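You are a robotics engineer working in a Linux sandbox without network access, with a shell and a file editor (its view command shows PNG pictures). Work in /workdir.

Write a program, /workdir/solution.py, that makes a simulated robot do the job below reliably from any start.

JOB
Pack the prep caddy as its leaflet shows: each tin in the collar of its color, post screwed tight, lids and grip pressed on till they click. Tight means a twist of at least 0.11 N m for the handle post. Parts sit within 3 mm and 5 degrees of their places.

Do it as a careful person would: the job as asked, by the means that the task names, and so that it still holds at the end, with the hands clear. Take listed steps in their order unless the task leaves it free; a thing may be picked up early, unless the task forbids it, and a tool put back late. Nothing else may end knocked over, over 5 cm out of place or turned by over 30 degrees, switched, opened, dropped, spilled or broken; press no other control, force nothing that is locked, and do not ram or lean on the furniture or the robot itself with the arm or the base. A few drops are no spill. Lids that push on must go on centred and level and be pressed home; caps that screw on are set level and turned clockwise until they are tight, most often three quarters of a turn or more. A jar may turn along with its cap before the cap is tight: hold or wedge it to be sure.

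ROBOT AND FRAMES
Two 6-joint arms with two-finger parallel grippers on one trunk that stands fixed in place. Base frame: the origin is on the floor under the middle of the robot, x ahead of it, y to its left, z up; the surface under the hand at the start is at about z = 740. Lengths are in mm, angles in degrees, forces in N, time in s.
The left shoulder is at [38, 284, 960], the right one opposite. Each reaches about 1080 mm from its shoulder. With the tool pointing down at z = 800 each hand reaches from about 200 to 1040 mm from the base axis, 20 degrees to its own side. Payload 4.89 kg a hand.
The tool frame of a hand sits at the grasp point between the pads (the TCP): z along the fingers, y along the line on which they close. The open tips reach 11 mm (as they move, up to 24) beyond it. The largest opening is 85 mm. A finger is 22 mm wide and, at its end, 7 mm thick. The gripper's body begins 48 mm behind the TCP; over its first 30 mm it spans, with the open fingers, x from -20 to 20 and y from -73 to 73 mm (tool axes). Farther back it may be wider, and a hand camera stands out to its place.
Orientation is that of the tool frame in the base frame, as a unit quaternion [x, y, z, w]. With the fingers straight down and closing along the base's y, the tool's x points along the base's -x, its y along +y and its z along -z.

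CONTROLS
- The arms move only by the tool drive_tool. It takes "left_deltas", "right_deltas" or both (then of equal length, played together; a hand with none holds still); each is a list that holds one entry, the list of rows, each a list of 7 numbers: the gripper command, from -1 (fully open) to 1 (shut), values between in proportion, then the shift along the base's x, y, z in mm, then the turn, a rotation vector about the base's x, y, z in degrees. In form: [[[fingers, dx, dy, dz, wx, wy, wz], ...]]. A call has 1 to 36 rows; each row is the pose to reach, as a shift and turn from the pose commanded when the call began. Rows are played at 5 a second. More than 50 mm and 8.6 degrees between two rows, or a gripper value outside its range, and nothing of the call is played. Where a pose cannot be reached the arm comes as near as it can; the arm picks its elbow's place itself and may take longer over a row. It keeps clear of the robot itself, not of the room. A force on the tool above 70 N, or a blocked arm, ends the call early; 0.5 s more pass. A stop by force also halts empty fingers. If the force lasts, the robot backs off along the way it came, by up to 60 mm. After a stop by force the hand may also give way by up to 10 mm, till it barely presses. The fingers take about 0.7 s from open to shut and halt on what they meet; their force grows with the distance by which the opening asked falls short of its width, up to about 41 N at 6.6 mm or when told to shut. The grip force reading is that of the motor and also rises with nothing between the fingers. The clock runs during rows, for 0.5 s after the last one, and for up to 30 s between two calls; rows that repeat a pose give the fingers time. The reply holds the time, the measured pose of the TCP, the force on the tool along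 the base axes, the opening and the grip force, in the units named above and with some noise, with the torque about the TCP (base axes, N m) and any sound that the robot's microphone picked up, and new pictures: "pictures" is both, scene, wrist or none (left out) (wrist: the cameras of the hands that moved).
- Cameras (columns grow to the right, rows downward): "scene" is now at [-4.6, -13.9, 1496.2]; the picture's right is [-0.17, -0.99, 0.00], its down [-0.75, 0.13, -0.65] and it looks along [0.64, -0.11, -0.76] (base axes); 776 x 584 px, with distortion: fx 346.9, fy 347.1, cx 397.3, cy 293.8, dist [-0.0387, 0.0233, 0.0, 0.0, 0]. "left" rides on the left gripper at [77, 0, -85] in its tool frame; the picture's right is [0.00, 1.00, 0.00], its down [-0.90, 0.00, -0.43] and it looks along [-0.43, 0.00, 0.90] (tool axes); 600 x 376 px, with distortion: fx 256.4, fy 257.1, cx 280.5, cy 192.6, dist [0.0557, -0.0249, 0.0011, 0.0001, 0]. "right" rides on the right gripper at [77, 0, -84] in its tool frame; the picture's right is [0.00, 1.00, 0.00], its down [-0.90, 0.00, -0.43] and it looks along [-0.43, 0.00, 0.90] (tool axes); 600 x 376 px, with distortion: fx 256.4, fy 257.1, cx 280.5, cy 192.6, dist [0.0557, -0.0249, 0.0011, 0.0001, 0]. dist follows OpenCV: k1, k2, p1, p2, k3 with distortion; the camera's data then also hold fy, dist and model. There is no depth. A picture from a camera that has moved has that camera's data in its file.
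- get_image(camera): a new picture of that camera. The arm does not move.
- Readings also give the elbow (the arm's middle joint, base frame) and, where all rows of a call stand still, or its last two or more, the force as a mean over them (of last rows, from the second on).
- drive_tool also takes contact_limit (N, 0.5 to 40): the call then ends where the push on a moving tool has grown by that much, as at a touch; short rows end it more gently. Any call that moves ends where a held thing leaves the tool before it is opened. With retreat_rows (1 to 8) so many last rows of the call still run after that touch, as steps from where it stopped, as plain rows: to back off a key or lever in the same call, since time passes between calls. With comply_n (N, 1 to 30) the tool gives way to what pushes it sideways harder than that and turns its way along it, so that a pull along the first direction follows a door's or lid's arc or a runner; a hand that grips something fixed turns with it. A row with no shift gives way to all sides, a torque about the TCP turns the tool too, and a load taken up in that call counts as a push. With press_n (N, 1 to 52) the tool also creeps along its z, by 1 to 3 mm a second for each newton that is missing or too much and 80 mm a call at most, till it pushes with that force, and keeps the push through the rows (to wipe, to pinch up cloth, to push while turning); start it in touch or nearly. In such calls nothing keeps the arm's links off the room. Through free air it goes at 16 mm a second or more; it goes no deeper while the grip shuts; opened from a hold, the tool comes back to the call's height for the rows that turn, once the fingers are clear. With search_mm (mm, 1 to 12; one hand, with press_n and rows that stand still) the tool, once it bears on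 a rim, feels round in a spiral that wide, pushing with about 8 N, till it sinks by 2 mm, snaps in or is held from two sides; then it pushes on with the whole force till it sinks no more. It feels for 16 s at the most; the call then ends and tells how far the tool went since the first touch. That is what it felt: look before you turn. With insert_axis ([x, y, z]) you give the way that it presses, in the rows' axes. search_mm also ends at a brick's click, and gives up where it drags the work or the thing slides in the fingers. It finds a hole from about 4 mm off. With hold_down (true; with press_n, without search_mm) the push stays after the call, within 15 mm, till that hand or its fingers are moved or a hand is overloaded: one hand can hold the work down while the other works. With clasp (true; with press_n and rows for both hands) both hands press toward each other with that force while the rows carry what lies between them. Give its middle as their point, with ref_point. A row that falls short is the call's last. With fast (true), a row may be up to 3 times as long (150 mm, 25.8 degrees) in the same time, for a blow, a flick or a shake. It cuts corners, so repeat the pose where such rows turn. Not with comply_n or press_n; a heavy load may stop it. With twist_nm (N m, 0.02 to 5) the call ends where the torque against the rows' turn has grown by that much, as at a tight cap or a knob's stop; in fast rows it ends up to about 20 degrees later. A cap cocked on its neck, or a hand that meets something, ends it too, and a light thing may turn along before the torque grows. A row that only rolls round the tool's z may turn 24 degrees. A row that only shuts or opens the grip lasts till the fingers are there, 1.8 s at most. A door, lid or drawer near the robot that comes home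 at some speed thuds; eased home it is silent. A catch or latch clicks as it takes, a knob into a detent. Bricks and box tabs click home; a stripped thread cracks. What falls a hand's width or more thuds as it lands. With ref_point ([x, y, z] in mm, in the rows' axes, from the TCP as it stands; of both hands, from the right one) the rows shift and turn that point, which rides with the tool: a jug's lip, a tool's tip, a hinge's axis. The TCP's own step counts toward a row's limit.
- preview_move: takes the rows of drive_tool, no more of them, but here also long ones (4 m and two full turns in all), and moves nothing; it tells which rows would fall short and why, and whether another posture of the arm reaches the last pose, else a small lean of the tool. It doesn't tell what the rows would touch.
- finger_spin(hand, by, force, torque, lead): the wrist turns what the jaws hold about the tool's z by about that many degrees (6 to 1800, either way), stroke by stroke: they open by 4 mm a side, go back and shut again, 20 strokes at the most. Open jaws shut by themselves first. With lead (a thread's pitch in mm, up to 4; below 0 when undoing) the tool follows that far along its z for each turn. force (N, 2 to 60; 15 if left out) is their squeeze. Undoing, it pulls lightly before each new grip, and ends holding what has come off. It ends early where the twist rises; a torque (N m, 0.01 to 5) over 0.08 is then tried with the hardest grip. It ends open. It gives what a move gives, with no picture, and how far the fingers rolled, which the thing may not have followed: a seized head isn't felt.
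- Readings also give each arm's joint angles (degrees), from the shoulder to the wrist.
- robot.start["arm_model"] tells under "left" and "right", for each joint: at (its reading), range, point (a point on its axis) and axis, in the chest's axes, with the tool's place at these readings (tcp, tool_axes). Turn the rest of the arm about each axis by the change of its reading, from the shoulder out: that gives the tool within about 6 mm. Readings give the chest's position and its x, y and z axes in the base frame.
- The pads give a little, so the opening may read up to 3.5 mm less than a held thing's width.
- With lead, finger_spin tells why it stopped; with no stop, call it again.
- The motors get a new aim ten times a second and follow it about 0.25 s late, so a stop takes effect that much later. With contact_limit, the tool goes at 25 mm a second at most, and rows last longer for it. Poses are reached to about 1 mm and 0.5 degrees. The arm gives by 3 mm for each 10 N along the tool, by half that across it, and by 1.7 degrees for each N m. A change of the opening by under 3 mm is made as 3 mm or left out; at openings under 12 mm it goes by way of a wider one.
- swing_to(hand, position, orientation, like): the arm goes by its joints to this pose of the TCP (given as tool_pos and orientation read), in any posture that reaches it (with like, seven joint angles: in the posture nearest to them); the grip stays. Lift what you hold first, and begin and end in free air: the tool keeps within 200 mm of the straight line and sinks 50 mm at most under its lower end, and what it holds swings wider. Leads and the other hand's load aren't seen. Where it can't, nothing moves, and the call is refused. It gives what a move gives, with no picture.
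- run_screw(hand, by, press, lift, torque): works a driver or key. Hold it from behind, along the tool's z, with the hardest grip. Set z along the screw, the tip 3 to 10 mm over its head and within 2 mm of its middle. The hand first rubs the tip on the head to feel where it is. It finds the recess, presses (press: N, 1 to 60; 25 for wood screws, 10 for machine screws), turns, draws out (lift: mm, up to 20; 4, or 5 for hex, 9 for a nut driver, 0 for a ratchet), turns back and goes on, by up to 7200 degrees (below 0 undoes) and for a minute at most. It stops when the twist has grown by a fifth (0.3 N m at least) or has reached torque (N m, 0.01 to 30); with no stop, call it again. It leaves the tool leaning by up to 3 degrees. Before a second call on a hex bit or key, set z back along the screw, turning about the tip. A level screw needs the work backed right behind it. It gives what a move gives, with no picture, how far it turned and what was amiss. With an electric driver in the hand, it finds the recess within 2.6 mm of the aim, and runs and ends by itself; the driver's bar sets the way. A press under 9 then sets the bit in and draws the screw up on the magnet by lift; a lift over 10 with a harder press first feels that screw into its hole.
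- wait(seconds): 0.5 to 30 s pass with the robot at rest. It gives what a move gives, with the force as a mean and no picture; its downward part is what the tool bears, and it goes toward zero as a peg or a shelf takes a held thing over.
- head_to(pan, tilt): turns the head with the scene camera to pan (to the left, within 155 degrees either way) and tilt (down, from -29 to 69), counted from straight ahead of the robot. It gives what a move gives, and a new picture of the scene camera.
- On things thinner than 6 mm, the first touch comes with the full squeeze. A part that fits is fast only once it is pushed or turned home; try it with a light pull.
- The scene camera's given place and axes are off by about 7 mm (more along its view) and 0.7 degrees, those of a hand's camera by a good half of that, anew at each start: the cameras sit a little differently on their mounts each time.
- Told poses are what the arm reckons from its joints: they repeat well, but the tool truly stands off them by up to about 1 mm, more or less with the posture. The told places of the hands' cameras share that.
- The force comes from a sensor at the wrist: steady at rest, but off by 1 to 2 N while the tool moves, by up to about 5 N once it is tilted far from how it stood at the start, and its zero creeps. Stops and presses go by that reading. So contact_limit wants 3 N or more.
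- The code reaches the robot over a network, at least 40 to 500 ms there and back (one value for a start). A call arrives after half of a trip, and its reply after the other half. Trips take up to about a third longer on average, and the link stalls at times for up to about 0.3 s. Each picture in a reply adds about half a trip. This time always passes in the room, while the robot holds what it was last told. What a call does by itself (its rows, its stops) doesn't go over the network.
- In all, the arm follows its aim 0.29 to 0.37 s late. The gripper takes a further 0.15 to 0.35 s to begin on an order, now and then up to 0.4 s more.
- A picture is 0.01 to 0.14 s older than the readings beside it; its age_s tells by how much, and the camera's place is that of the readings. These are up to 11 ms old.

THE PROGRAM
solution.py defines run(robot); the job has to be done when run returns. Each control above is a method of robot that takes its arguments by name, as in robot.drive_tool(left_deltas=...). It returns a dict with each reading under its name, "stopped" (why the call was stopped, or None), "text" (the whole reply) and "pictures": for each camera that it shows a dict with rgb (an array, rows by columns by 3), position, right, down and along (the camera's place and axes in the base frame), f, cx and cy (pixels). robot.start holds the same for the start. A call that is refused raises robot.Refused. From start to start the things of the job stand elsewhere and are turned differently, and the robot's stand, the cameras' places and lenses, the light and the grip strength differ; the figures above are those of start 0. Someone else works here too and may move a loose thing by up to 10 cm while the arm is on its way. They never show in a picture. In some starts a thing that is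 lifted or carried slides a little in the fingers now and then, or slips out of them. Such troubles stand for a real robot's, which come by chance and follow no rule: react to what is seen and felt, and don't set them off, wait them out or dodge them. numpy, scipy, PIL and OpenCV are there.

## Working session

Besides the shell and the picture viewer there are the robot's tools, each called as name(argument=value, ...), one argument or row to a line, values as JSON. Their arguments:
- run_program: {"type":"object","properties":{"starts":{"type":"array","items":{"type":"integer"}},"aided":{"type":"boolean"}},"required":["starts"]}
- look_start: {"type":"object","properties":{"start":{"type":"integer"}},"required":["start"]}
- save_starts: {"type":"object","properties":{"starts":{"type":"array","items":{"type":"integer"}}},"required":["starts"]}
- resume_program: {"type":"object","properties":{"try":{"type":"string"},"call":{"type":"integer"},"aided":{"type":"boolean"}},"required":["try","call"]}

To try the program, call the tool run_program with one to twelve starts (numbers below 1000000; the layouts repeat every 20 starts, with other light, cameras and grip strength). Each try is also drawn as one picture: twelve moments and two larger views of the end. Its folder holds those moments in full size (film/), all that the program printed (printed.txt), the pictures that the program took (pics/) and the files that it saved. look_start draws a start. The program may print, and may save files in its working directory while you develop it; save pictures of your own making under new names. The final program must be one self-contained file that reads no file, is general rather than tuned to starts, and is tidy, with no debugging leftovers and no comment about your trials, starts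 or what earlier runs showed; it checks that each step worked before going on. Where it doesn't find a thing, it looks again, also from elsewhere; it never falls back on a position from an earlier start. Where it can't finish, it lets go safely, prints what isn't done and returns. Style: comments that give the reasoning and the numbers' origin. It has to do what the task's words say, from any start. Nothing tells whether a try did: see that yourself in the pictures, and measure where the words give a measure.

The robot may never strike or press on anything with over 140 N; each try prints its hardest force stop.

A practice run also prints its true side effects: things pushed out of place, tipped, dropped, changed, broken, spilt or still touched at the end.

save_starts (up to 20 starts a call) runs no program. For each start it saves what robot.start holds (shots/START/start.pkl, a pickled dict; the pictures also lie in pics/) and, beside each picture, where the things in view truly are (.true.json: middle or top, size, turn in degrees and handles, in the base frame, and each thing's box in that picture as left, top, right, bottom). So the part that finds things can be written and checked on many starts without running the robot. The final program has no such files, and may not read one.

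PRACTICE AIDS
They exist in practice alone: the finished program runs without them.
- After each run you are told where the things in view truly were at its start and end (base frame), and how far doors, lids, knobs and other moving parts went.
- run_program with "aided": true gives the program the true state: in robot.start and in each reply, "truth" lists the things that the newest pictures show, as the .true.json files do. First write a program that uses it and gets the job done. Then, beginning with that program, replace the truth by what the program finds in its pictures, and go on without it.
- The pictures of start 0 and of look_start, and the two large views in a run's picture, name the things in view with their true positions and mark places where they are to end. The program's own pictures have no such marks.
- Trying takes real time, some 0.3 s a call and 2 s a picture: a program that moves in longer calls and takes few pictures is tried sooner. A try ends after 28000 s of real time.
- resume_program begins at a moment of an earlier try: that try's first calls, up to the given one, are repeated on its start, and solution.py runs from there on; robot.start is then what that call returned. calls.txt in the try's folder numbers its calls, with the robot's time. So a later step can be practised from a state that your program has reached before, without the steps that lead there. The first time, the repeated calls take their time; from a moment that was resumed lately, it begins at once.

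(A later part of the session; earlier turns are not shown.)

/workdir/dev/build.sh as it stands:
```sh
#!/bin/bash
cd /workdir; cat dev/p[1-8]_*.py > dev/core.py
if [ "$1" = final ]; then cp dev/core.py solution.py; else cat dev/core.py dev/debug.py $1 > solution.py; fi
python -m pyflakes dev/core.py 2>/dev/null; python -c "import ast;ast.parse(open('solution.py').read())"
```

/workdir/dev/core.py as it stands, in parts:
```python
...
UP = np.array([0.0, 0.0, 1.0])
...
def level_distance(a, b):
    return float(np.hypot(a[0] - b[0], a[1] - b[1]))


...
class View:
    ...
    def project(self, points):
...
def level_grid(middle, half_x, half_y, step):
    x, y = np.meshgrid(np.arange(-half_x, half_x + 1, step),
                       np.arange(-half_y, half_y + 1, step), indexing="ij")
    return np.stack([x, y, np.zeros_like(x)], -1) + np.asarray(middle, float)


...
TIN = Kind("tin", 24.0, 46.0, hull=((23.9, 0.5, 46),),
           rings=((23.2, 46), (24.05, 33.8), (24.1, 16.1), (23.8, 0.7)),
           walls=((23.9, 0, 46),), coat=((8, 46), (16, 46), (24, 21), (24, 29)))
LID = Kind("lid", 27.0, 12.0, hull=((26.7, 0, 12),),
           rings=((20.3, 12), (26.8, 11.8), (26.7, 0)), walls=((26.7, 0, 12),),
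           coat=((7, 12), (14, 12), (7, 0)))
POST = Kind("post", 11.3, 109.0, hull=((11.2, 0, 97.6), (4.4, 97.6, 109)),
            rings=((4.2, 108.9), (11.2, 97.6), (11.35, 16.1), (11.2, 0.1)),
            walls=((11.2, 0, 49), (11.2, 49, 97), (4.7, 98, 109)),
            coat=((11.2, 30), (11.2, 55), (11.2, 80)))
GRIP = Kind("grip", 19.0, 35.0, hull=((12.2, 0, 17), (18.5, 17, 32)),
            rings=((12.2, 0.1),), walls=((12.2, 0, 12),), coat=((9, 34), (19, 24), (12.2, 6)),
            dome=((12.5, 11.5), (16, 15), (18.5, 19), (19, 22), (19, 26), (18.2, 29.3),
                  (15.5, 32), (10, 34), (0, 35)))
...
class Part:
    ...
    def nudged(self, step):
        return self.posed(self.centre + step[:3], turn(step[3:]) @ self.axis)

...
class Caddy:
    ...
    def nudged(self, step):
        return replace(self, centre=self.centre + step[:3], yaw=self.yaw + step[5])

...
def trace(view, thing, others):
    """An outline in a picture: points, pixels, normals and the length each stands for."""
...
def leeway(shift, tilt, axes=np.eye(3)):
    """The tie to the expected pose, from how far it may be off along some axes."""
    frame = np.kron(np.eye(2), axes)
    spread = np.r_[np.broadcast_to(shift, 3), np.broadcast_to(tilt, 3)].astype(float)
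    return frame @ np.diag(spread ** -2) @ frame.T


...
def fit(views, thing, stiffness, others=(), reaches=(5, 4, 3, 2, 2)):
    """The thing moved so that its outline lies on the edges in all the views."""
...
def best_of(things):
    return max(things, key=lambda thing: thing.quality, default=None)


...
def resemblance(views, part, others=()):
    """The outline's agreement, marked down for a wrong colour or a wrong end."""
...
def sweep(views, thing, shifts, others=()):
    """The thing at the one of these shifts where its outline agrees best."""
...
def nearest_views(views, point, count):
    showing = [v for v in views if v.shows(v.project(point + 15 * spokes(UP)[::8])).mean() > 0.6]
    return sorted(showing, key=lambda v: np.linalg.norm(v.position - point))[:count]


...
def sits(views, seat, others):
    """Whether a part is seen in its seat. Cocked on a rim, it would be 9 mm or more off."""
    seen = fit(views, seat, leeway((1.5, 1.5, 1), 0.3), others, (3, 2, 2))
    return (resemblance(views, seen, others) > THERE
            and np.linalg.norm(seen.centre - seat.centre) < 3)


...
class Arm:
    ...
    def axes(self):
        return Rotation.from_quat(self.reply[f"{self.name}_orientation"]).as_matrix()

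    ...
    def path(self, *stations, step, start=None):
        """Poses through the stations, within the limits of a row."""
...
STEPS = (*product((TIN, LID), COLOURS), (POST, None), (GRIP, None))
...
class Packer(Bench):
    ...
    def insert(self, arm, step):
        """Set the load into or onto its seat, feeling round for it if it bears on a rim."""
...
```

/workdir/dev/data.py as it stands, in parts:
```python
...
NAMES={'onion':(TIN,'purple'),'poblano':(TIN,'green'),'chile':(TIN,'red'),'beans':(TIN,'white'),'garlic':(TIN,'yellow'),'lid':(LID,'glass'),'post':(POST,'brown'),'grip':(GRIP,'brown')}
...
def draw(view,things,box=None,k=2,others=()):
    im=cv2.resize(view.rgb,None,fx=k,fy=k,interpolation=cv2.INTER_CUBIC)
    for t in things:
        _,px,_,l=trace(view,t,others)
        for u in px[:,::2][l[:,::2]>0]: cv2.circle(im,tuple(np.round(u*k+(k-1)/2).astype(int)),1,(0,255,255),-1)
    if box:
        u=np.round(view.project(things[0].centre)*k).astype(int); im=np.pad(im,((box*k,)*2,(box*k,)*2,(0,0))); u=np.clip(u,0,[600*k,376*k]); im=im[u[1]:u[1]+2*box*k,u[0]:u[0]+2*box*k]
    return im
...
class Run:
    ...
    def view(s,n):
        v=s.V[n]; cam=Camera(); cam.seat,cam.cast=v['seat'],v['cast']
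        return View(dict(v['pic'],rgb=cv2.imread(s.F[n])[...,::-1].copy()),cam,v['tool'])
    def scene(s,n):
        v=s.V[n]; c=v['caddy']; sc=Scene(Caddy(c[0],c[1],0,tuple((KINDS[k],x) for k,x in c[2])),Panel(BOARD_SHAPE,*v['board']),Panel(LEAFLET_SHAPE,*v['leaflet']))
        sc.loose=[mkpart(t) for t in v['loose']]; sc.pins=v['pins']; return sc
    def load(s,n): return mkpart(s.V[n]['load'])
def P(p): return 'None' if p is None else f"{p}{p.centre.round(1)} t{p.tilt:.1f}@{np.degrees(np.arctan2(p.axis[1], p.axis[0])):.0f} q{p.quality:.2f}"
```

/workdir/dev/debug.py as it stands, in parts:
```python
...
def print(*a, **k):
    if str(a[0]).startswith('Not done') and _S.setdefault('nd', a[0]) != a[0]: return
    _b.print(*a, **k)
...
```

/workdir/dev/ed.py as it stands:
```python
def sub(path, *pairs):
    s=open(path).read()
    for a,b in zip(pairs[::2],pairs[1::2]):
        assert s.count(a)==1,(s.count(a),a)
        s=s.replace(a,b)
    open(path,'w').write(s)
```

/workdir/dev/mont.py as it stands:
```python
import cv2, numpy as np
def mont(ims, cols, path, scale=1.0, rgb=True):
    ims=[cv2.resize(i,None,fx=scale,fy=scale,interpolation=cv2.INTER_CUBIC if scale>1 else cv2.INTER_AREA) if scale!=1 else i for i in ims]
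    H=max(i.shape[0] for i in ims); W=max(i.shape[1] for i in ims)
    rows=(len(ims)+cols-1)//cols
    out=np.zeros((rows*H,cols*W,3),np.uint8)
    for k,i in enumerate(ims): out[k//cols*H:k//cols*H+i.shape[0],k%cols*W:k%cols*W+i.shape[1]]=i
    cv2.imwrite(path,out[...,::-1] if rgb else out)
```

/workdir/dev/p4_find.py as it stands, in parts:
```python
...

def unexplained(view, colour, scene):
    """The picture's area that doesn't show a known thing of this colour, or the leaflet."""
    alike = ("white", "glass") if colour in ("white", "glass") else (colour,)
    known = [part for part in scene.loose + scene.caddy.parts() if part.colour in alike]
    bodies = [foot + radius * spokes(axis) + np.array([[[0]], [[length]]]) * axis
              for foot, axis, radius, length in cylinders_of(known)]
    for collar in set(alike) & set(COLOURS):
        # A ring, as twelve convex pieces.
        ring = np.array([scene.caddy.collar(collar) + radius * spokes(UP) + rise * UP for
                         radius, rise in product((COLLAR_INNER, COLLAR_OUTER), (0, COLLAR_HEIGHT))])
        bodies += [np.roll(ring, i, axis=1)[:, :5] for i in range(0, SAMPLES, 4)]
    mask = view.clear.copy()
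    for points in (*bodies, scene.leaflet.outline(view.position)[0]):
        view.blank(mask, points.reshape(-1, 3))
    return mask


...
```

```bash
cd /workdir && awk '{n=substr($1,2)+0} n>=56 && n<=100' runs/010_start41/log.txt | cut -c1-200 | head -60
cat > /tmp/a.py <<'E'
import sys; sys.path.insert(0,'dev')
from data import *
r=Run('010_start41')
ims=[]
for n in (65,73,75):
    v=r.view(n); print(n,r.V[n]['where'],P(r.load(n)),v.tool[0],v.tool[2],[ (t['name'],t['centre'],{k:t[k] for k in t if k not in('name','centre','box')}) for t in r.V[n]['truth'] if 'garlic' in t['name']])
    ims.append(draw(v,[r.load(n)],k=1))
cv2.imwrite('/tmp/a.png',np.hstack(ims)[...,::-1])
E
python /tmp/a.py
```

```text
[56 134s]   seen yellow tin[653.1 175.6 775. ] t0.0@4 q0.61 d [-0.   0.3  0. ]
[56 134s]   plan left lean0 yaw0 gap 70.0 cost 14 
[59 138s]   seen yellow tin[653.2 175.7 775. ] t0.0@50 q0.70 d [ 0.1  0.1 -0. ]
[61 144s]      l {'contact_limit': 5.0} [653.0, 175.7, 792.8] F [-1.1, 0.1, -0.1] gap 70.4 
[65 151s]   load yellow tin[687.7  68.4 806.8] t17.4@-180 q0.54 slid [14.8  0.2 10.2] 17.5 gap 48.0
[65 151s]   caddy [723.9   5.7 768. ] 180.1 0.78
[67 156s]   SETBACK a move ended early: out of reach ['insert', 'hover', 'travel', 'move']
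[69 162s]   SETBACK a move ended early: out of reach ['set_down', 'hover', 'travel', 'move']
[71 165s]   SETBACK a move ended early: out of reach ['set_down', 'hover', 'travel', 'move']
[73 167s]   load yellow tin[534.8 105.6 775.8] t7.0@9 q0.59 slid [-13.3   0.5   8.3] 6.9 gap 48.0
[75 169s]   load yellow tin[522.3 105.  793.7] t10.0@-180 q0.69 slid [ 2.4  0.1 -4.8] 10.2 gap 48.0
[77 171s]   load yellow tin[524.2 105.7 787.3] t0.3@-131 q0.73 slid [-0.1 -0.1  0.4] 0.3 gap 48.0
[79 174s]      l {'contact_limit': 5.0} [539.4, 104.6, 806.2] F [-0.4, -0.3, -0.5] gap 48.0 TOUCH 
[79 174s]   proud 14.7
[81 177s] STEP tin yellow yellow tin[523.9 105.1 763. ] t0.0@0 q0.54
[83 180s]   seen yellow tin[520.4 103.5 763. ] t0.0@65 q0.08 d [-3.5 -1.6  0. ]
[83 180s]   LOSE yellow tin[523.9 105.1 763. ] t0.0@0 q0.54
[83 180s]   SETBACK the yellow tin is no longer where it was ['pack', 'advance', 'inspect', 'update']
[91 199s]   sits False yellow tin [-0.5  0.5 -0.3] 0.02
[91 199s] found 1 of 1 in 3 yellow tin[508.7 105.6 763. ] t0.0@-32 q0.64
[91 199s] STEP tin yellow yellow tin[508.7 105.6 763. ] t0.0@-32 q0.64
[93 203s]   seen yellow tin[508.5 105.3 763. ] t0.0@-24 q0.61 d [-0.2 -0.2  0. ]
[93 203s]   plan left lean0 yaw-0 gap 70.0 cost 14 
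[96 207s]   seen yellow tin[508.5 105.3 763. ] t0.0@-21 q0.00 d [0. 0. 0.]
[96 207s]   LOSE yellow tin[508.5 105.3 763. ] t0.0@-24 q0.61
[96 207s]   SETBACK the yellow tin is no longer where it was ['pack', 'advance', 'pick', 'update']
65 ['advance', 'insert', 'hover'] yellow tin[702.5  68.3 817. ] t0.2@45 q0.70 [702.2  68.3 834.8] 48.0 [('tin of minced garlic', [702.0, 68.0, 795.0], {'size': [48.0, 48.0, 46.0], 'yaw': -90.0, 'tilt': 0, 'foot_top_z': [772.0, 818.0]})]
73 ['free_hand', 'set_down', 'hover'] yellow tin[524.6 105.1 787.8] t0.1@-32 q0.54 [546.9 105.  810.1] 48.0 [('tin of minced garlic', [535.0, 105.0, 773.0], {'size': [48.0, 48.0, 46.0], 'yaw': -90.0, 'tilt': 19, 'foot_top_z': [743.0, 802.0]})]
75 ['free_hand', 'set_down', 'hover'] yellow tin[523.8 105.  788.6] t0.3@49 q0.59 [531.8 103.9 824. ] 48.0 [('tin of minced garlic', [524.0, 104.0, 785.0], {'size': [48.0, 48.0, 46.0], 'yaw': -90.0, 'tilt': 12, 'foot_top_z': [758.0, 813.0]})]
```

View /tmp/a.png

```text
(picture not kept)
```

```bash
cd /workdir
cat > dev/tload.py <<'E'
import sys; sys.path.insert(0,'dev')
from data import *
from multiprocessing import Pool
def measure(view, load, axes):
    snug = fit([view], load, leeway((2, 0.5, 1), (1, 1.5, 0.5), axes), reaches=(6, 4, 3, 2))
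    sunk = sweep([view], load, np.arange(0, 40, 1.0)[:, None] * -UP)
    sunk = fit([view], sunk, leeway((2, 0.5, 4), (1, 1.5, 0.5), axes))
    shifts = level_grid([0, 10, 0], 15, 24, 1.5).reshape(-1, 3)[:, :2] @ axes[:, ::2].T
    sw = [sweep([view], load.nudged(np.r_[0, 0, 0, pitch * axes[:, 1]]), shifts) for pitch in range(-30, 31, 3)]
    sw = best_of(fit([view], p, leeway((4, 0.5, 4), (3, 6, 3), axes)) for p in sorted(sw,key=lambda p:-p.quality)[:5])
    return snug,sunk,sw
def job(d):
    r=Run(d); out=[]
    for n,v in r.V.items():
        if not v['load'] or not v['truth']: continue
        load=r.load(n); view=r.view(n)
        T=[t for t in v['truth'] if 'centre' in t and any(k in t['name'] and NAMES[k][0] is load.kind for k in NAMES)]
        if not T: continue
        t=min(T,key=lambda t:np.linalg.norm(t['centre']-load.centre))
        H=measure(view,load,view.tool[1])
        out.append((d,n,str(load),np.array(t['centre'])-load.centre,t.get('tilt',0),[(h.centre-t['centre'],h.tilt,h.quality) for h in H]))
    return out
if __name__=='__main__':
    D=[d.split('/')[1] for d in sorted(glob.glob('runs/009_*')+glob.glob('runs/010_*'))]
    R=sum(Pool(4).map(job,D),[]); pickle.dump(R,open('/tmp/tload.pkl','wb'))
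    print(len(R))
    for d,n,name,sl,tt,H in R:
        if np.linalg.norm(sl)>2.5 or H[1][2]>H[0][2]+0.03 or H[2][2]>max(H[0][2],H[1][2])+0.05:
            print(d[-2:],n,name,'true',sl.round(0),tt,' | '.join(f"{e.round(1)} t{t:.0f} q{q:.2f}" for e,t,q in H))
E
nproc; time python dev/tload.py
```

```text
2
169
40 80 white tin true [-3.  0.  1.] 2 [ 0.5 -0.5 -0.6] t2 q0.72 | [ 4.  -0.5 -9.2] t1 q0.63 | [ 0.3 -0.4 -0.2] t2 q0.71
40 114 purple tin true [ 0.  0. -6.] 0 [-1.7 -0.4  6.3] t1 q0.42 | [ 0.  -0.7  0.1] t0 q0.83 | [ 0.1 -0.7  0. ] t0 q0.83
41 65 yellow tin true [ -0.  -0. -22.] 0 [-0.7  0.7 21.5] t0 q0.37 | [ 0.7  0.7 -0.3] t1 q0.64 | [ 9.2  0.2 -3.7] t25 q0.67
41 73 yellow tin true [ 10.  -0. -15.] 19 [-10.2   0.1  14.8] t0 q0.10 | [-10.3   0.1  15.1] t0 q0.10 | [0.3 0.6 0.2] t19 q0.64
41 75 yellow tin true [ 0. -1. -4.] 12 [0.  1.  3.5] t0 q0.60 | [0.  1.  3.3] t0 q0.60 | [-1.6  1.   8.3] t9 q0.69
41 77 yellow tin true [-0. -1. -9.] 22 [0.2 0.7 8.3] t0 q0.73 | [0.3 0.7 7.7] t0 q0.73 | [0.3 0.7 7.9] t1 q0.74
41 179 red tin true [ 2. -0. -4.] 1 [-0.9  0.6  3.7] t1 q0.59 | [ -2.5   0.5 -26.3] t1 q0.52 | [ 1.1  0.5 -1. ] t1 q0.78
43 189 lid true [ 2. -1.  6.] 0 [-0.4  0.7 -6.4] t1 q0.31 | [-2.7  0.6 -7.6] t1 q0.39 | [-1.5  0.6  0.4] t1 q0.72
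47 252 purple tin true [ 1. -1. -1.] 0 [ 0.2  0.7 -0.3] t0 q0.64 | [ 0.2  0.3 -3.3] t0 q0.71 | [ 2.5  0.4 -1.2] t7 q0.80
47 254 purple tin true [-2.  0.  2.] 7 [ 1.7 -0.5 -1.5] t0 q0.79 | [ 1.8 -0.5 -1.3] t0 q0.80 | [ 1.8 -0.5 -1.4] t0 q0.79
47 269 purple tin true [-4.  0.  0.] 0 [ 0.7 -1.  -0.3] t0 q0.83 | [ 4.2 -0.5 -8.1] t1 q0.69 | [ 0.6 -1.  -0.3] t0 q0.83
49 135 white tin true [-0. -0.  0.] 90 [ 0.3  0.5 -0.3] t89 q0.35 | [ 0.2  0.5 -0.3] t89 q0.35 | [ -6.2  11.7 -10.4] t83 q0.42
real	0m18.008s
user	0m33.055s
sys	0m0.988s
```

```bash
cd /workdir && cat > /tmp/a.py <<'E'
import sys; sys.path.insert(0,'dev')
from tload import *
ims=[]
for d,n in (('010_start47',252),('010_start41',65)):
    r=Run(d); v=r.view(n); H=measure(v,r.load(n),v.tool[1]); print(v.tool[1][:,2], r.V[n]['pic'].get('age_s'))
    def dr(h):
        im=draw(v,[h] if h else [],k=4); u=np.round(v.project(H[1].centre)*4).astype(int); return im[u[1]-300:u[1]+300,u[0]-280:u[0]+280]
    ims.append(np.hstack([dr(None),dr(H[0] if n==252 else H[1]),dr(H[2])]))
cv2.imwrite('/tmp/a.png',np.vstack(ims)[...,::-1])
E
python /tmp/a.py
```

```text
[-0.71 -0.   -0.71] 0.116
[-0. -0. -1.] 0.041
```

View /tmp/a.png

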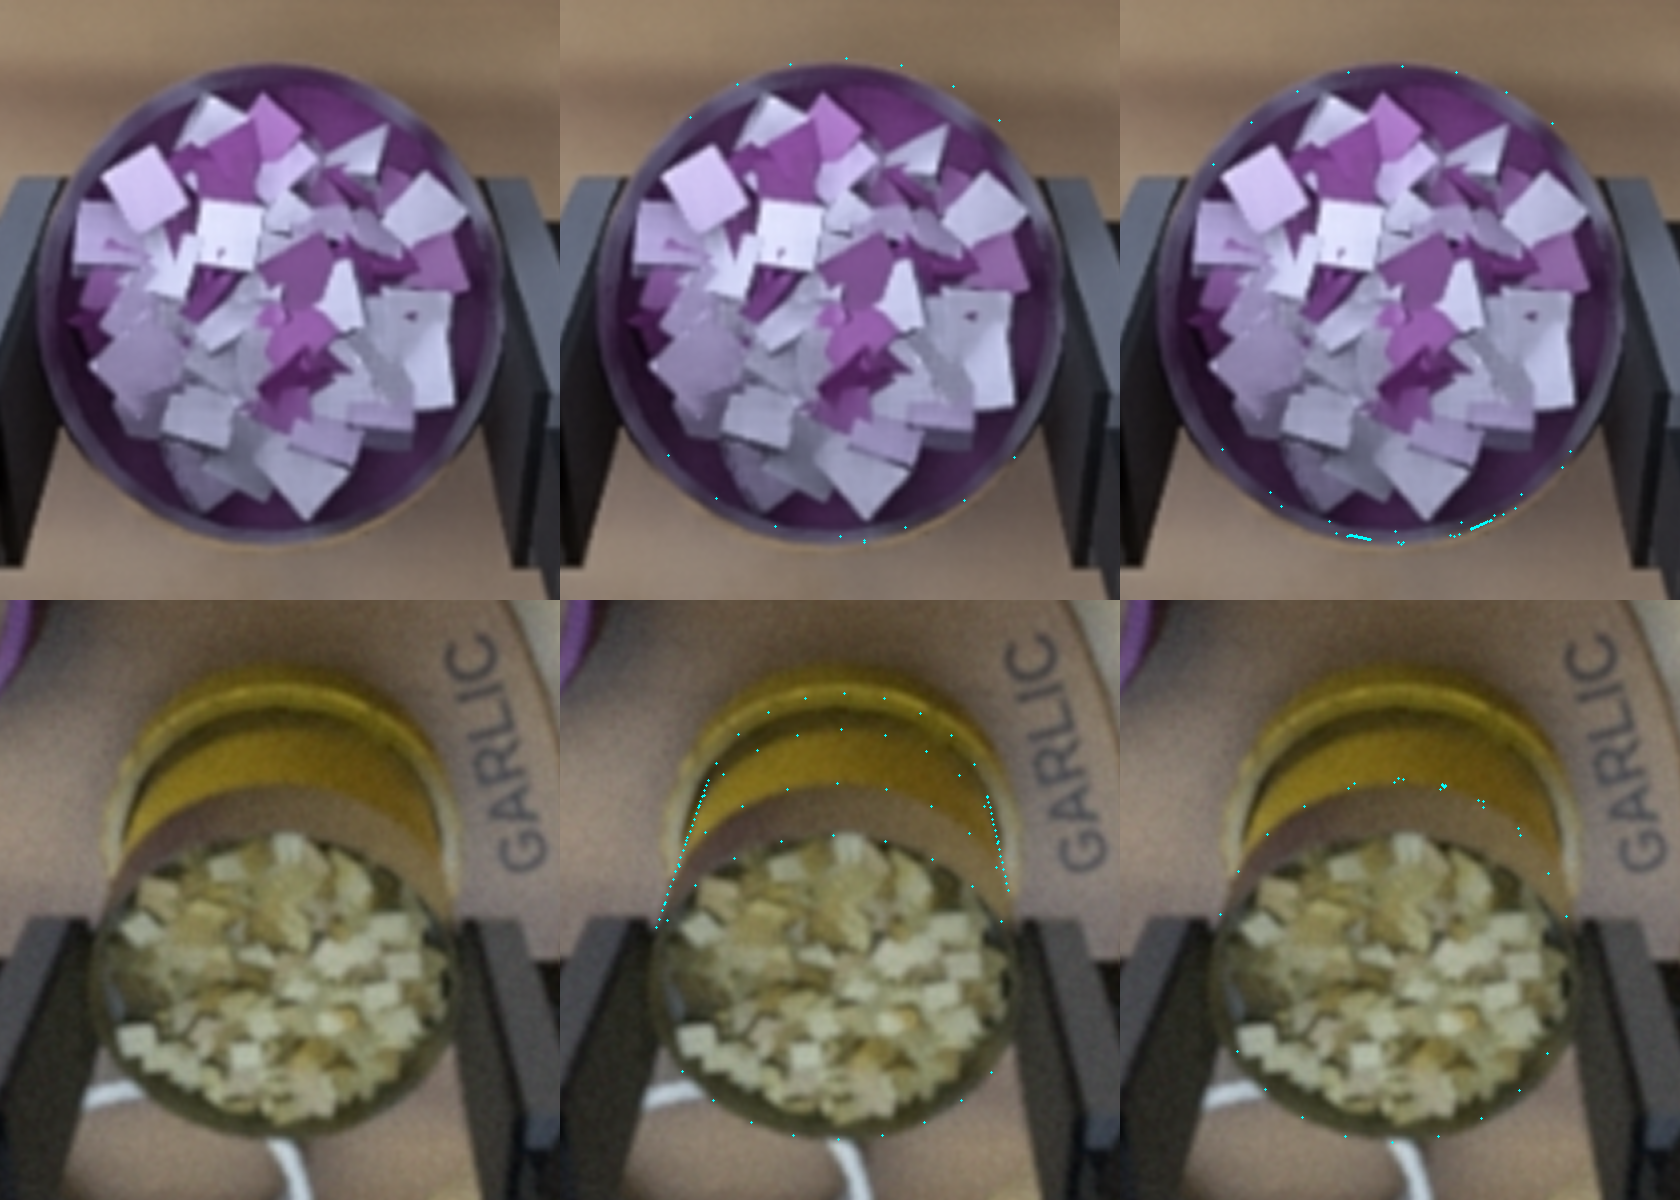

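```bash
cd /workdir && cat > /tmp/e.py <<'E'
import sys; sys.path.insert(0,'dev')
from ed import sub
sub('dev/p4_find.py','''def unexplained(view''','''def held_pose(view, load):
    """How a part lies in the fingers: as it was, slid along the pads, or swivelled too.

    One picture leaves room for look-alikes, so each of these has to be clearly
    better than the one before, and more outline counts for more.
    """
    axes = view.tool[1]
    # From 14 mm into the hand to 34 mm out of it, and a little past the pads' sides.
    shifts = level_grid([0, 10, 0], 15, 24, 1.5).reshape(-1, 3)[:, :2] @ axes[:, ::2].T
    poses = [(1.0, fit([view], load, leeway((2, 0.5, 1), (1, 1.5, 0.5), axes)))]
    for pitch in range(-32, 33, 4):
        guess = sweep([view], load.nudged(np.r_[0, 0, 0, pitch * axes[:, 1]]), shifts)
        poses.append((0.82 if pitch else 0.92,
                      fit([view], guess, leeway((3, 0.5, 3), (1, 2, 0.5), axes), (), (4, 3, 2))))
    scores = [trust * pose.quality * np.sqrt(trace(view, pose, ())[3].sum())
              for trust, pose in poses]
    return poses[np.argmax(scores)][1]


def unexplained(view''')
sub('dev/tload.py','H=measure(view,load,view.tool[1])','H=[held_pose(view,load)]',
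 "np.linalg.norm(sl)>2.5 or H[1][2]>H[0][2]+0.03 or H[2][2]>max(H[0][2],H[1][2])+0.05","np.linalg.norm(sl)>2.5 or np.linalg.norm(H[0][0])>1.8 or abs(H[0][1]-tt)>2.2 or H[0][2]<0.45",'Pool(4)','Pool(2)')
E
python /tmp/e.py; dev/build.sh; time python dev/tload.py
```

```text
169
40 80 white tin true [-3.  0.  1.] 2 [ 0.5 -0.5 -0.6] t2 q0.72
40 114 purple tin true [ 0.  0. -6.] 0 [ 0.  -0.7  0.1] t0 q0.83
42 170 white tin true [ 0.  0. -1.] 0 [1.1 2.6 1.6] t9 q0.69
45 150 red tin true [0. 1. 0.] 0 [ 2.7 -0.5  0.1] t9 q0.79
41 65 yellow tin true [ -0.  -0. -22.] 0 [ 0.9  0.6 -0.5] t1 q0.64
41 73 yellow tin true [ 10.  -0. -15.] 19 [-1.2  0.5  7.5] t2 q0.69
41 75 yellow tin true [ 0. -1. -4.] 12 [-0.   1.   3.5] t0 q0.60
41 77 yellow tin true [-0. -1. -9.] 22 [0.3 0.7 8.2] t0 q0.73
41 179 red tin true [ 2. -0. -4.] 1 [ 1.2  0.5 -1.1] t1 q0.78
43 189 lid true [ 2. -1.  6.] 0 [-1.6  0.6  0.4] t1 q0.72
46 148 lid true [ 2. -1. -0.] 0 [-2.4  0.8  0.4] t0 q0.75
46 221 lid true [ 2. -1.  1.] 1 [-2.2  0.7 -0.3] t1 q0.64
46 244 lid true [ 2. -0.  0.] 0 [-2.   0.4  0.3] t0 q0.73
46 269 post true [ 2. -0.  0.] 0 [-2.1  0.3 -0.5] t0 q0.73
47 154 purple tin true [-2.  0. -1.] 3 [-4.4 -0.  -1.3] t20 q0.73
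47 252 purple tin true [ 1. -1. -1.] 0 [ 2.5  0.2 -1.1] t7 q0.80
47 254 purple tin true [-2.  0.  2.] 7 [ 1.7 -0.5 -1.6] t0 q0.79
47 269 purple tin true [-4.  0.  0.] 0 [ 0.7 -1.  -0.3] t0 q0.83
47 378 lid true [ 1.  0. -1.] 0 [-1.6 -0.4  0.9] t0 q0.67
49 63 yellow tin true [-1. -0.  1.] 0 [ 1.2  1.1 -0.8] t0 q0.75
49 135 white tin true [-0. -0.  0.] 90 [-0.3  1.6 -1.6] t92 q0.40
49 154 white tin true [0. 0. 0.] 0 [-1.7  0.   0.3] t13 q0.66
51 150 white tin true [ 1. -0. -0.] 0 [-5.6 -0.2  0.2] t21 q0.65
52 217 lid true [1. 0. 1.] 0 [-1.   0.4 -0.3] t0 q0.44
real	0m24.099s
user	0m42.355s
sys	0m0.828s
```

```bash
cd /workdir && cat > /tmp/e.py <<'E'
import sys; sys.path.insert(0,'dev')
from ed import sub
sub('dev/p4_find.py','''    One picture leaves room for look-alikes, so each of these has to be clearly
    better than the one before, and more outline counts for more.
''','''    In a single picture a part's rings have look-alikes, so each of these has to
    agree clearly better than the one before.
''','[(1.0, fit(','[(0.0, fit(','0.82 if pitch else 0.92','0.2 if pitch else 0.08',
'''    scores = [trust * pose.quality * np.sqrt(trace(view, pose, ())[3].sum())
              for trust, pose in poses]
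    return poses[np.argmax(scores)][1]
''','''    return max(poses, key=lambda pair: pair[1].quality - pair[0])[1]
''')
E
python /tmp/e.py; dev/build.sh; time python dev/tload.py; grep -h -B3 "SETBACK it slipped" runs/0{06,07,08,09,10}*/log.txt | grep -E "plan|SETBACK|left the tool|load|\{\}" | cut -c1-120
```

```text
169
40 80 white tin true [-3.  0.  1.] 2 [ 0.5 -0.5 -0.6] t2 q0.72
40 114 purple tin true [ 0.  0. -6.] 0 [ 0.  -0.7  0.1] t0 q0.83
41 65 yellow tin true [ -0.  -0. -22.] 0 [ 0.9  0.6 -0.5] t1 q0.64
41 73 yellow tin true [ 10.  -0. -15.] 19 [-1.2  0.5  7.5] t2 q0.69
41 75 yellow tin true [ 0. -1. -4.] 12 [-0.   1.   3.5] t0 q0.60
41 77 yellow tin true [-0. -1. -9.] 22 [0.3 0.7 8.2] t0 q0.73
41 179 red tin true [ 2. -0. -4.] 1 [ 1.2  0.5 -1.1] t1 q0.78
43 189 lid true [ 2. -1.  6.] 0 [-1.6  0.6  0.4] t1 q0.72
46 148 lid true [ 2. -1. -0.] 0 [-2.4  0.8  0.4] t0 q0.75
46 221 lid true [ 2. -1.  1.] 1 [-2.2  0.7 -0.3] t1 q0.64
46 244 lid true [ 2. -0.  0.] 0 [-2.   0.4  0.3] t0 q0.73
46 269 post true [ 2. -0.  0.] 0 [-2.1  0.3 -0.5] t0 q0.73
47 154 purple tin true [-2.  0. -1.] 3 [ 1.9 -0.7  0.7] t1 q0.75
47 254 purple tin true [-2.  0.  2.] 7 [ 1.7 -0.5 -1.6] t0 q0.79
47 269 purple tin true [-4.  0.  0.] 0 [ 0.7 -1.  -0.3] t0 q0.83
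47 378 lid true [ 1.  0. -1.] 0 [-1.6 -0.4  0.9] t0 q0.67
49 63 yellow tin true [-1. -0.  1.] 0 [ 1.2  1.1 -0.8] t0 q0.75
49 135 white tin true [-0. -0.  0.] 90 [ 0.3  0.5 -0.3] t89 q0.35
49 154 white tin true [0. 0. 0.] 0 [ 1.6  0.3 -0.9] t1 q0.70
52 217 lid true [1. 0. 1.] 0 [-1.   0.4 -0.3] t0 q0.44
[96 200s]      l {} [491.8, 102.5, 852.8] F [0.1, -0.1, 0.2] gap 35.1 stopped in row 10 (left hand): the held thing left
[96 200s]   SETBACK it slipped out of the fingers ['travel', 'move', 'play', 'take']
[109 228s]      l {} [623.1, 194.6, 823.2] F [0.4, -0.1, 0.1] gap 36.4 stopped in row 5 (left hand): the held thing left
[109 228s]   SETBACK it slipped out of the fingers ['pick', 'move', 'play', 'take']
[143 295s]      l {} [647.9, 114.1, 883.6] F [-0.6, -0.4, 0.1] gap 28.1 stopped in row 6 (left hand): the held thing lef
[143 295s]   SETBACK it slipped out of the fingers ['travel', 'move', 'play', 'take']
[95 200s]      l {} [481.3, 76.4, 853.5] F [0.5, -0.3, 0.4] gap 13.3 stopped in row 12 (left hand): the held thing left 
[95 200s]   SETBACK it slipped out of the fingers ['travel', 'move', 'play', 'take']
[314 635s]      r {} [807.9, -155.5, 928.4] F [0.0, -0.8, -0.5] gap 0.0 stopped in row 4 (right hand): the held thing le
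[314 635s]   SETBACK it slipped out of the fingers ['travel', 'move', 'play', 'take']
[131 303s]      l {} [420.8, 255.9, 811.6] F [-1.4, -1.4, 27.3] gap 0.0 stopped in row 13 (left hand): the held thing le
[131 303s]   SETBACK it slipped out of the fingers ['travel', 'move', 'play', 'take']
[168 396s]      l {} [503.2, 96.5, 853.5] F [-0.1, -0.1, 0.0] gap 34.7 stopped in row 13 (left hand): the held thing lef
[168 396s]   SETBACK it slipped out of the fingers ['travel', 'move', 'play', 'take']
[209 505s]      l {} [420.4, 135.1, 801.9] F [-0.2, 0.4, -0.6] gap 33.9 stopped in row 11 (left hand): the held thing le
[209 505s]   SETBACK it slipped out of the fingers ['travel', 'move', 'play', 'take']
[207 430s]      r {} [575.1, -220.3, 866.0] F [-0.7, 0.0, 0.2] gap 12.5 heard: thud | stopped in row 7 (right hand): the
[207 430s]   SETBACK it slipped out of the fingers ['travel', 'move', 'play', 'take']
real	0m24.292s
user	0m41.583s
sys	0m0.929s
```

```bash
cd /workdir && cat > dev/tsits.py <<'E'
import sys; sys.path.insert(0,'dev')
from data import *
from multiprocessing import Pool
def job(d):
    r=Run(d); out=[]
    for n,v in r.V.items():
        if v['load'] or 'set_up' in v['where'] or 'survey' in v['where'] or not v['caddy'][2]: continue
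        sc=r.scene(n); view=None
        for step in STEPS:
            seat=sc.caddy.seat(*step)
            if step[0] is LID and (TIN,step[1]) not in sc.caddy.fitted: continue
            if step[0] is GRIP and (POST,None) not in sc.caddy.fitted: continue
            if step[0] is TIN and (LID,step[1]) in sc.caddy.fitted: continue
            if level_distance(v['tool'][0],seat.centre)>150: continue
            view=view or r.view(n)
            cad=replace(sc.caddy,fitted=tuple(s for s in sc.caddy.fitted if s!=step)); others=[cad]+sc.loose
            if not nearest_views([view],seat.centre,1): continue
            T=[t for t in v['truth'] if 'centre' in t and any(k in t['name'] and NAMES[k][0] is seat.kind for k in NAMES)]
            there=any(np.linalg.norm(t['centre']-seat.centre)<6 for t in T) or step in sc.caddy.fitted
            seen = fit([view], seat, leeway((1.5, 1.5, 1), 0.3), others, (3, 2, 2))
            out.append((str(seat.kind.name),step[1]=='white',there,np.linalg.norm(view.position-seat.centre),resemblance([view],seen,others),np.linalg.norm(seen.centre-seat.centre),d,n))
    return out
if __name__=='__main__':
    D=[d.split('/')[1] for d in sorted(glob.glob('runs/009_*')+glob.glob('runs/010_*'))]
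    R=sum(Pool(2).map(job,D),[]); pickle.dump(R,open('/tmp/tsits.pkl','wb'))
    G={}
    for k,w,t,dist,q,e,d,n in R: G.setdefault((k,w,t,dist<200),[]).append(q)
    for k in sorted(G): print(k,len(G[k]),np.percentile(G[k],[0,5,50,95,100]))
E
time python dev/tsits.py
```

```text
('grip', False, True, np.True_) 12 [0.42 0.42 0.44 0.46 0.48]
('lid', False, False, np.False_) 73 [0.06 0.07 0.08 0.11 0.12]
('lid', False, False, np.True_) 97 [0.05 0.06 0.08 0.13 0.21]
('lid', False, True, np.False_) 154 [0.26 0.39 0.61 0.66 0.69]
('lid', False, True, np.True_) 143 [0.47 0.55 0.65 0.71 0.73]
('lid', True, False, np.False_) 30 [0.26 0.3  0.34 0.38 0.4 ]
('lid', True, False, np.True_) 16 [0.21 0.24 0.32 0.34 0.35]
('lid', True, True, np.False_) 20 [0.17 0.26 0.36 0.45 0.47]
('lid', True, True, np.True_) 12 [0.51 0.52 0.6  0.64 0.64]
('post', False, False, np.False_) 11 [-0.06 -0.05  0.01  0.03  0.05]
('post', False, False, np.True_) 91 [-0.03 -0.01  0.01  0.04  0.07]
('post', False, True, np.False_) 12 [0.2  0.23 0.28 0.3  0.3 ]
('post', False, True, np.True_) 12 [0.56 0.58 0.64 0.66 0.66]
('tin', False, False, np.False_) 23 [-0.01 -0.    0.02  0.1   0.12]
('tin', False, False, np.True_) 20 [0.02 0.02 0.07 0.16 0.18]
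('tin', False, True, np.False_) 126 [0.06 0.07 0.63 0.72 0.77]
('tin', False, True, np.True_) 141 [0.05 0.06 0.7  0.79 0.83]
('tin', True, False, np.False_) 13 [0.   0.01 0.04 0.06 0.06]
('tin', True, False, np.True_) 11 [0.01 0.02 0.04 0.08 0.08]
('tin', True, True, np.False_) 52 [0.17 0.26 0.61 0.72 0.73]
('tin', True, True, np.True_) 26 [0.17 0.21 0.67 0.76 0.76]
real	0m19.706s
user	0m35.320s
sys	0m0.880s
```

```bash
cd /workdir && grep -h "^\[.*\] cal " runs/0{09,10}*/log.txt | awk '{print}' | sed 's/.*cal \([0-9]\) \[.*768.*\] [0-9.]* \(0\.[0-9]*\) \[.*from.*\] \(.*\)/\1 \2 \3/' | sort -k2 | tr '\n' ';'; echo; grep -h "  caddy" runs/0{09,10}*/log.txt | awk '{print $NF}' | sort -n | sed -n '1p;5p;20p;100p' | tr '\n' ' '; grep -c held_pose dev/p4_find.py dev/p8_job.py
python - <<'E'
import re,glob,collections
D=collections.defaultdict(list)
for f in glob.glob('/workdir/runs/009*/log.txt')+glob.glob('/workdir/runs/010*/log.txt'):
    k=None;prev=''
    for l in open(f):
        m=re.search(r'STEP (\w+)',l)
        if m:k=m.group(1)
        m=re.search(r'proud (\S+)',l)
        if m: D[k,'gap 0.0' in prev].append(float(m.group(1)))
        prev=l
for k in D: v=sorted(D[k]); print(k,len(v),v[:7],v[len(v)//2],v[-4:])
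E
```

```text
6 0.77 0.38;6 0.77 0.51;6 0.78 0.41;6 0.78 0.48;6 0.78 0.77;6 0.79 0.43;6 0.79 0.44;6 0.79 0.78;6 0.79 0.8;6 0.8 0.41;6 0.8 0.44;6 0.8 0.77;6 0.8 0.78;6 0.8 0.81;6 0.8 0.82;6 0.8 0.82;6 0.81 0.46;6 0.81 0.79;6 0.81 0.83;6 0.82 0.41;6 0.82 0.47;6 0.82 0.52;6 0.82 0.79;6 0.82 0.8;6 0.82 0.82;6 0.83 0.45;
0.58 0.61 0.63 0.68 dev/p4_find.py:1
dev/p8_job.py:0
('tin', False) 79 [-1.2, -1.1, -0.9, -0.9, -0.8, -0.8, -0.8] -0.3 [1.5, 1.8, 10.7, 14.7]
('lid', False) 62 [0.7, 0.7, 0.8, 0.9, 1.2, 1.2, 1.3] 1.6 [7.5, 7.7, 7.7, 7.9]
('lid', True) 67 [-3.7, -3.7, -3.5, -3.4, -3.4, -0.1, 0.0] 0.9 [1.3, 1.3, 1.4, 1.5]
('post', False) 12 [4.7, 4.9, 4.9, 4.9, 5.0, 5.0, 5.1] 5.1 [5.1, 5.2, 5.4, 5.4]
('grip', False) 12 [1.5, 1.6, 2.1, 2.1, 2.1, 2.1, 2.2] 2.2 [2.2, 2.4, 10.8, 10.9]
('grip', True) 12 [0.4, 0.6, 0.8, 1.0, 1.0, 1.1, 1.2] 1.2 [1.3, 1.3, 1.5, 1.6]
```

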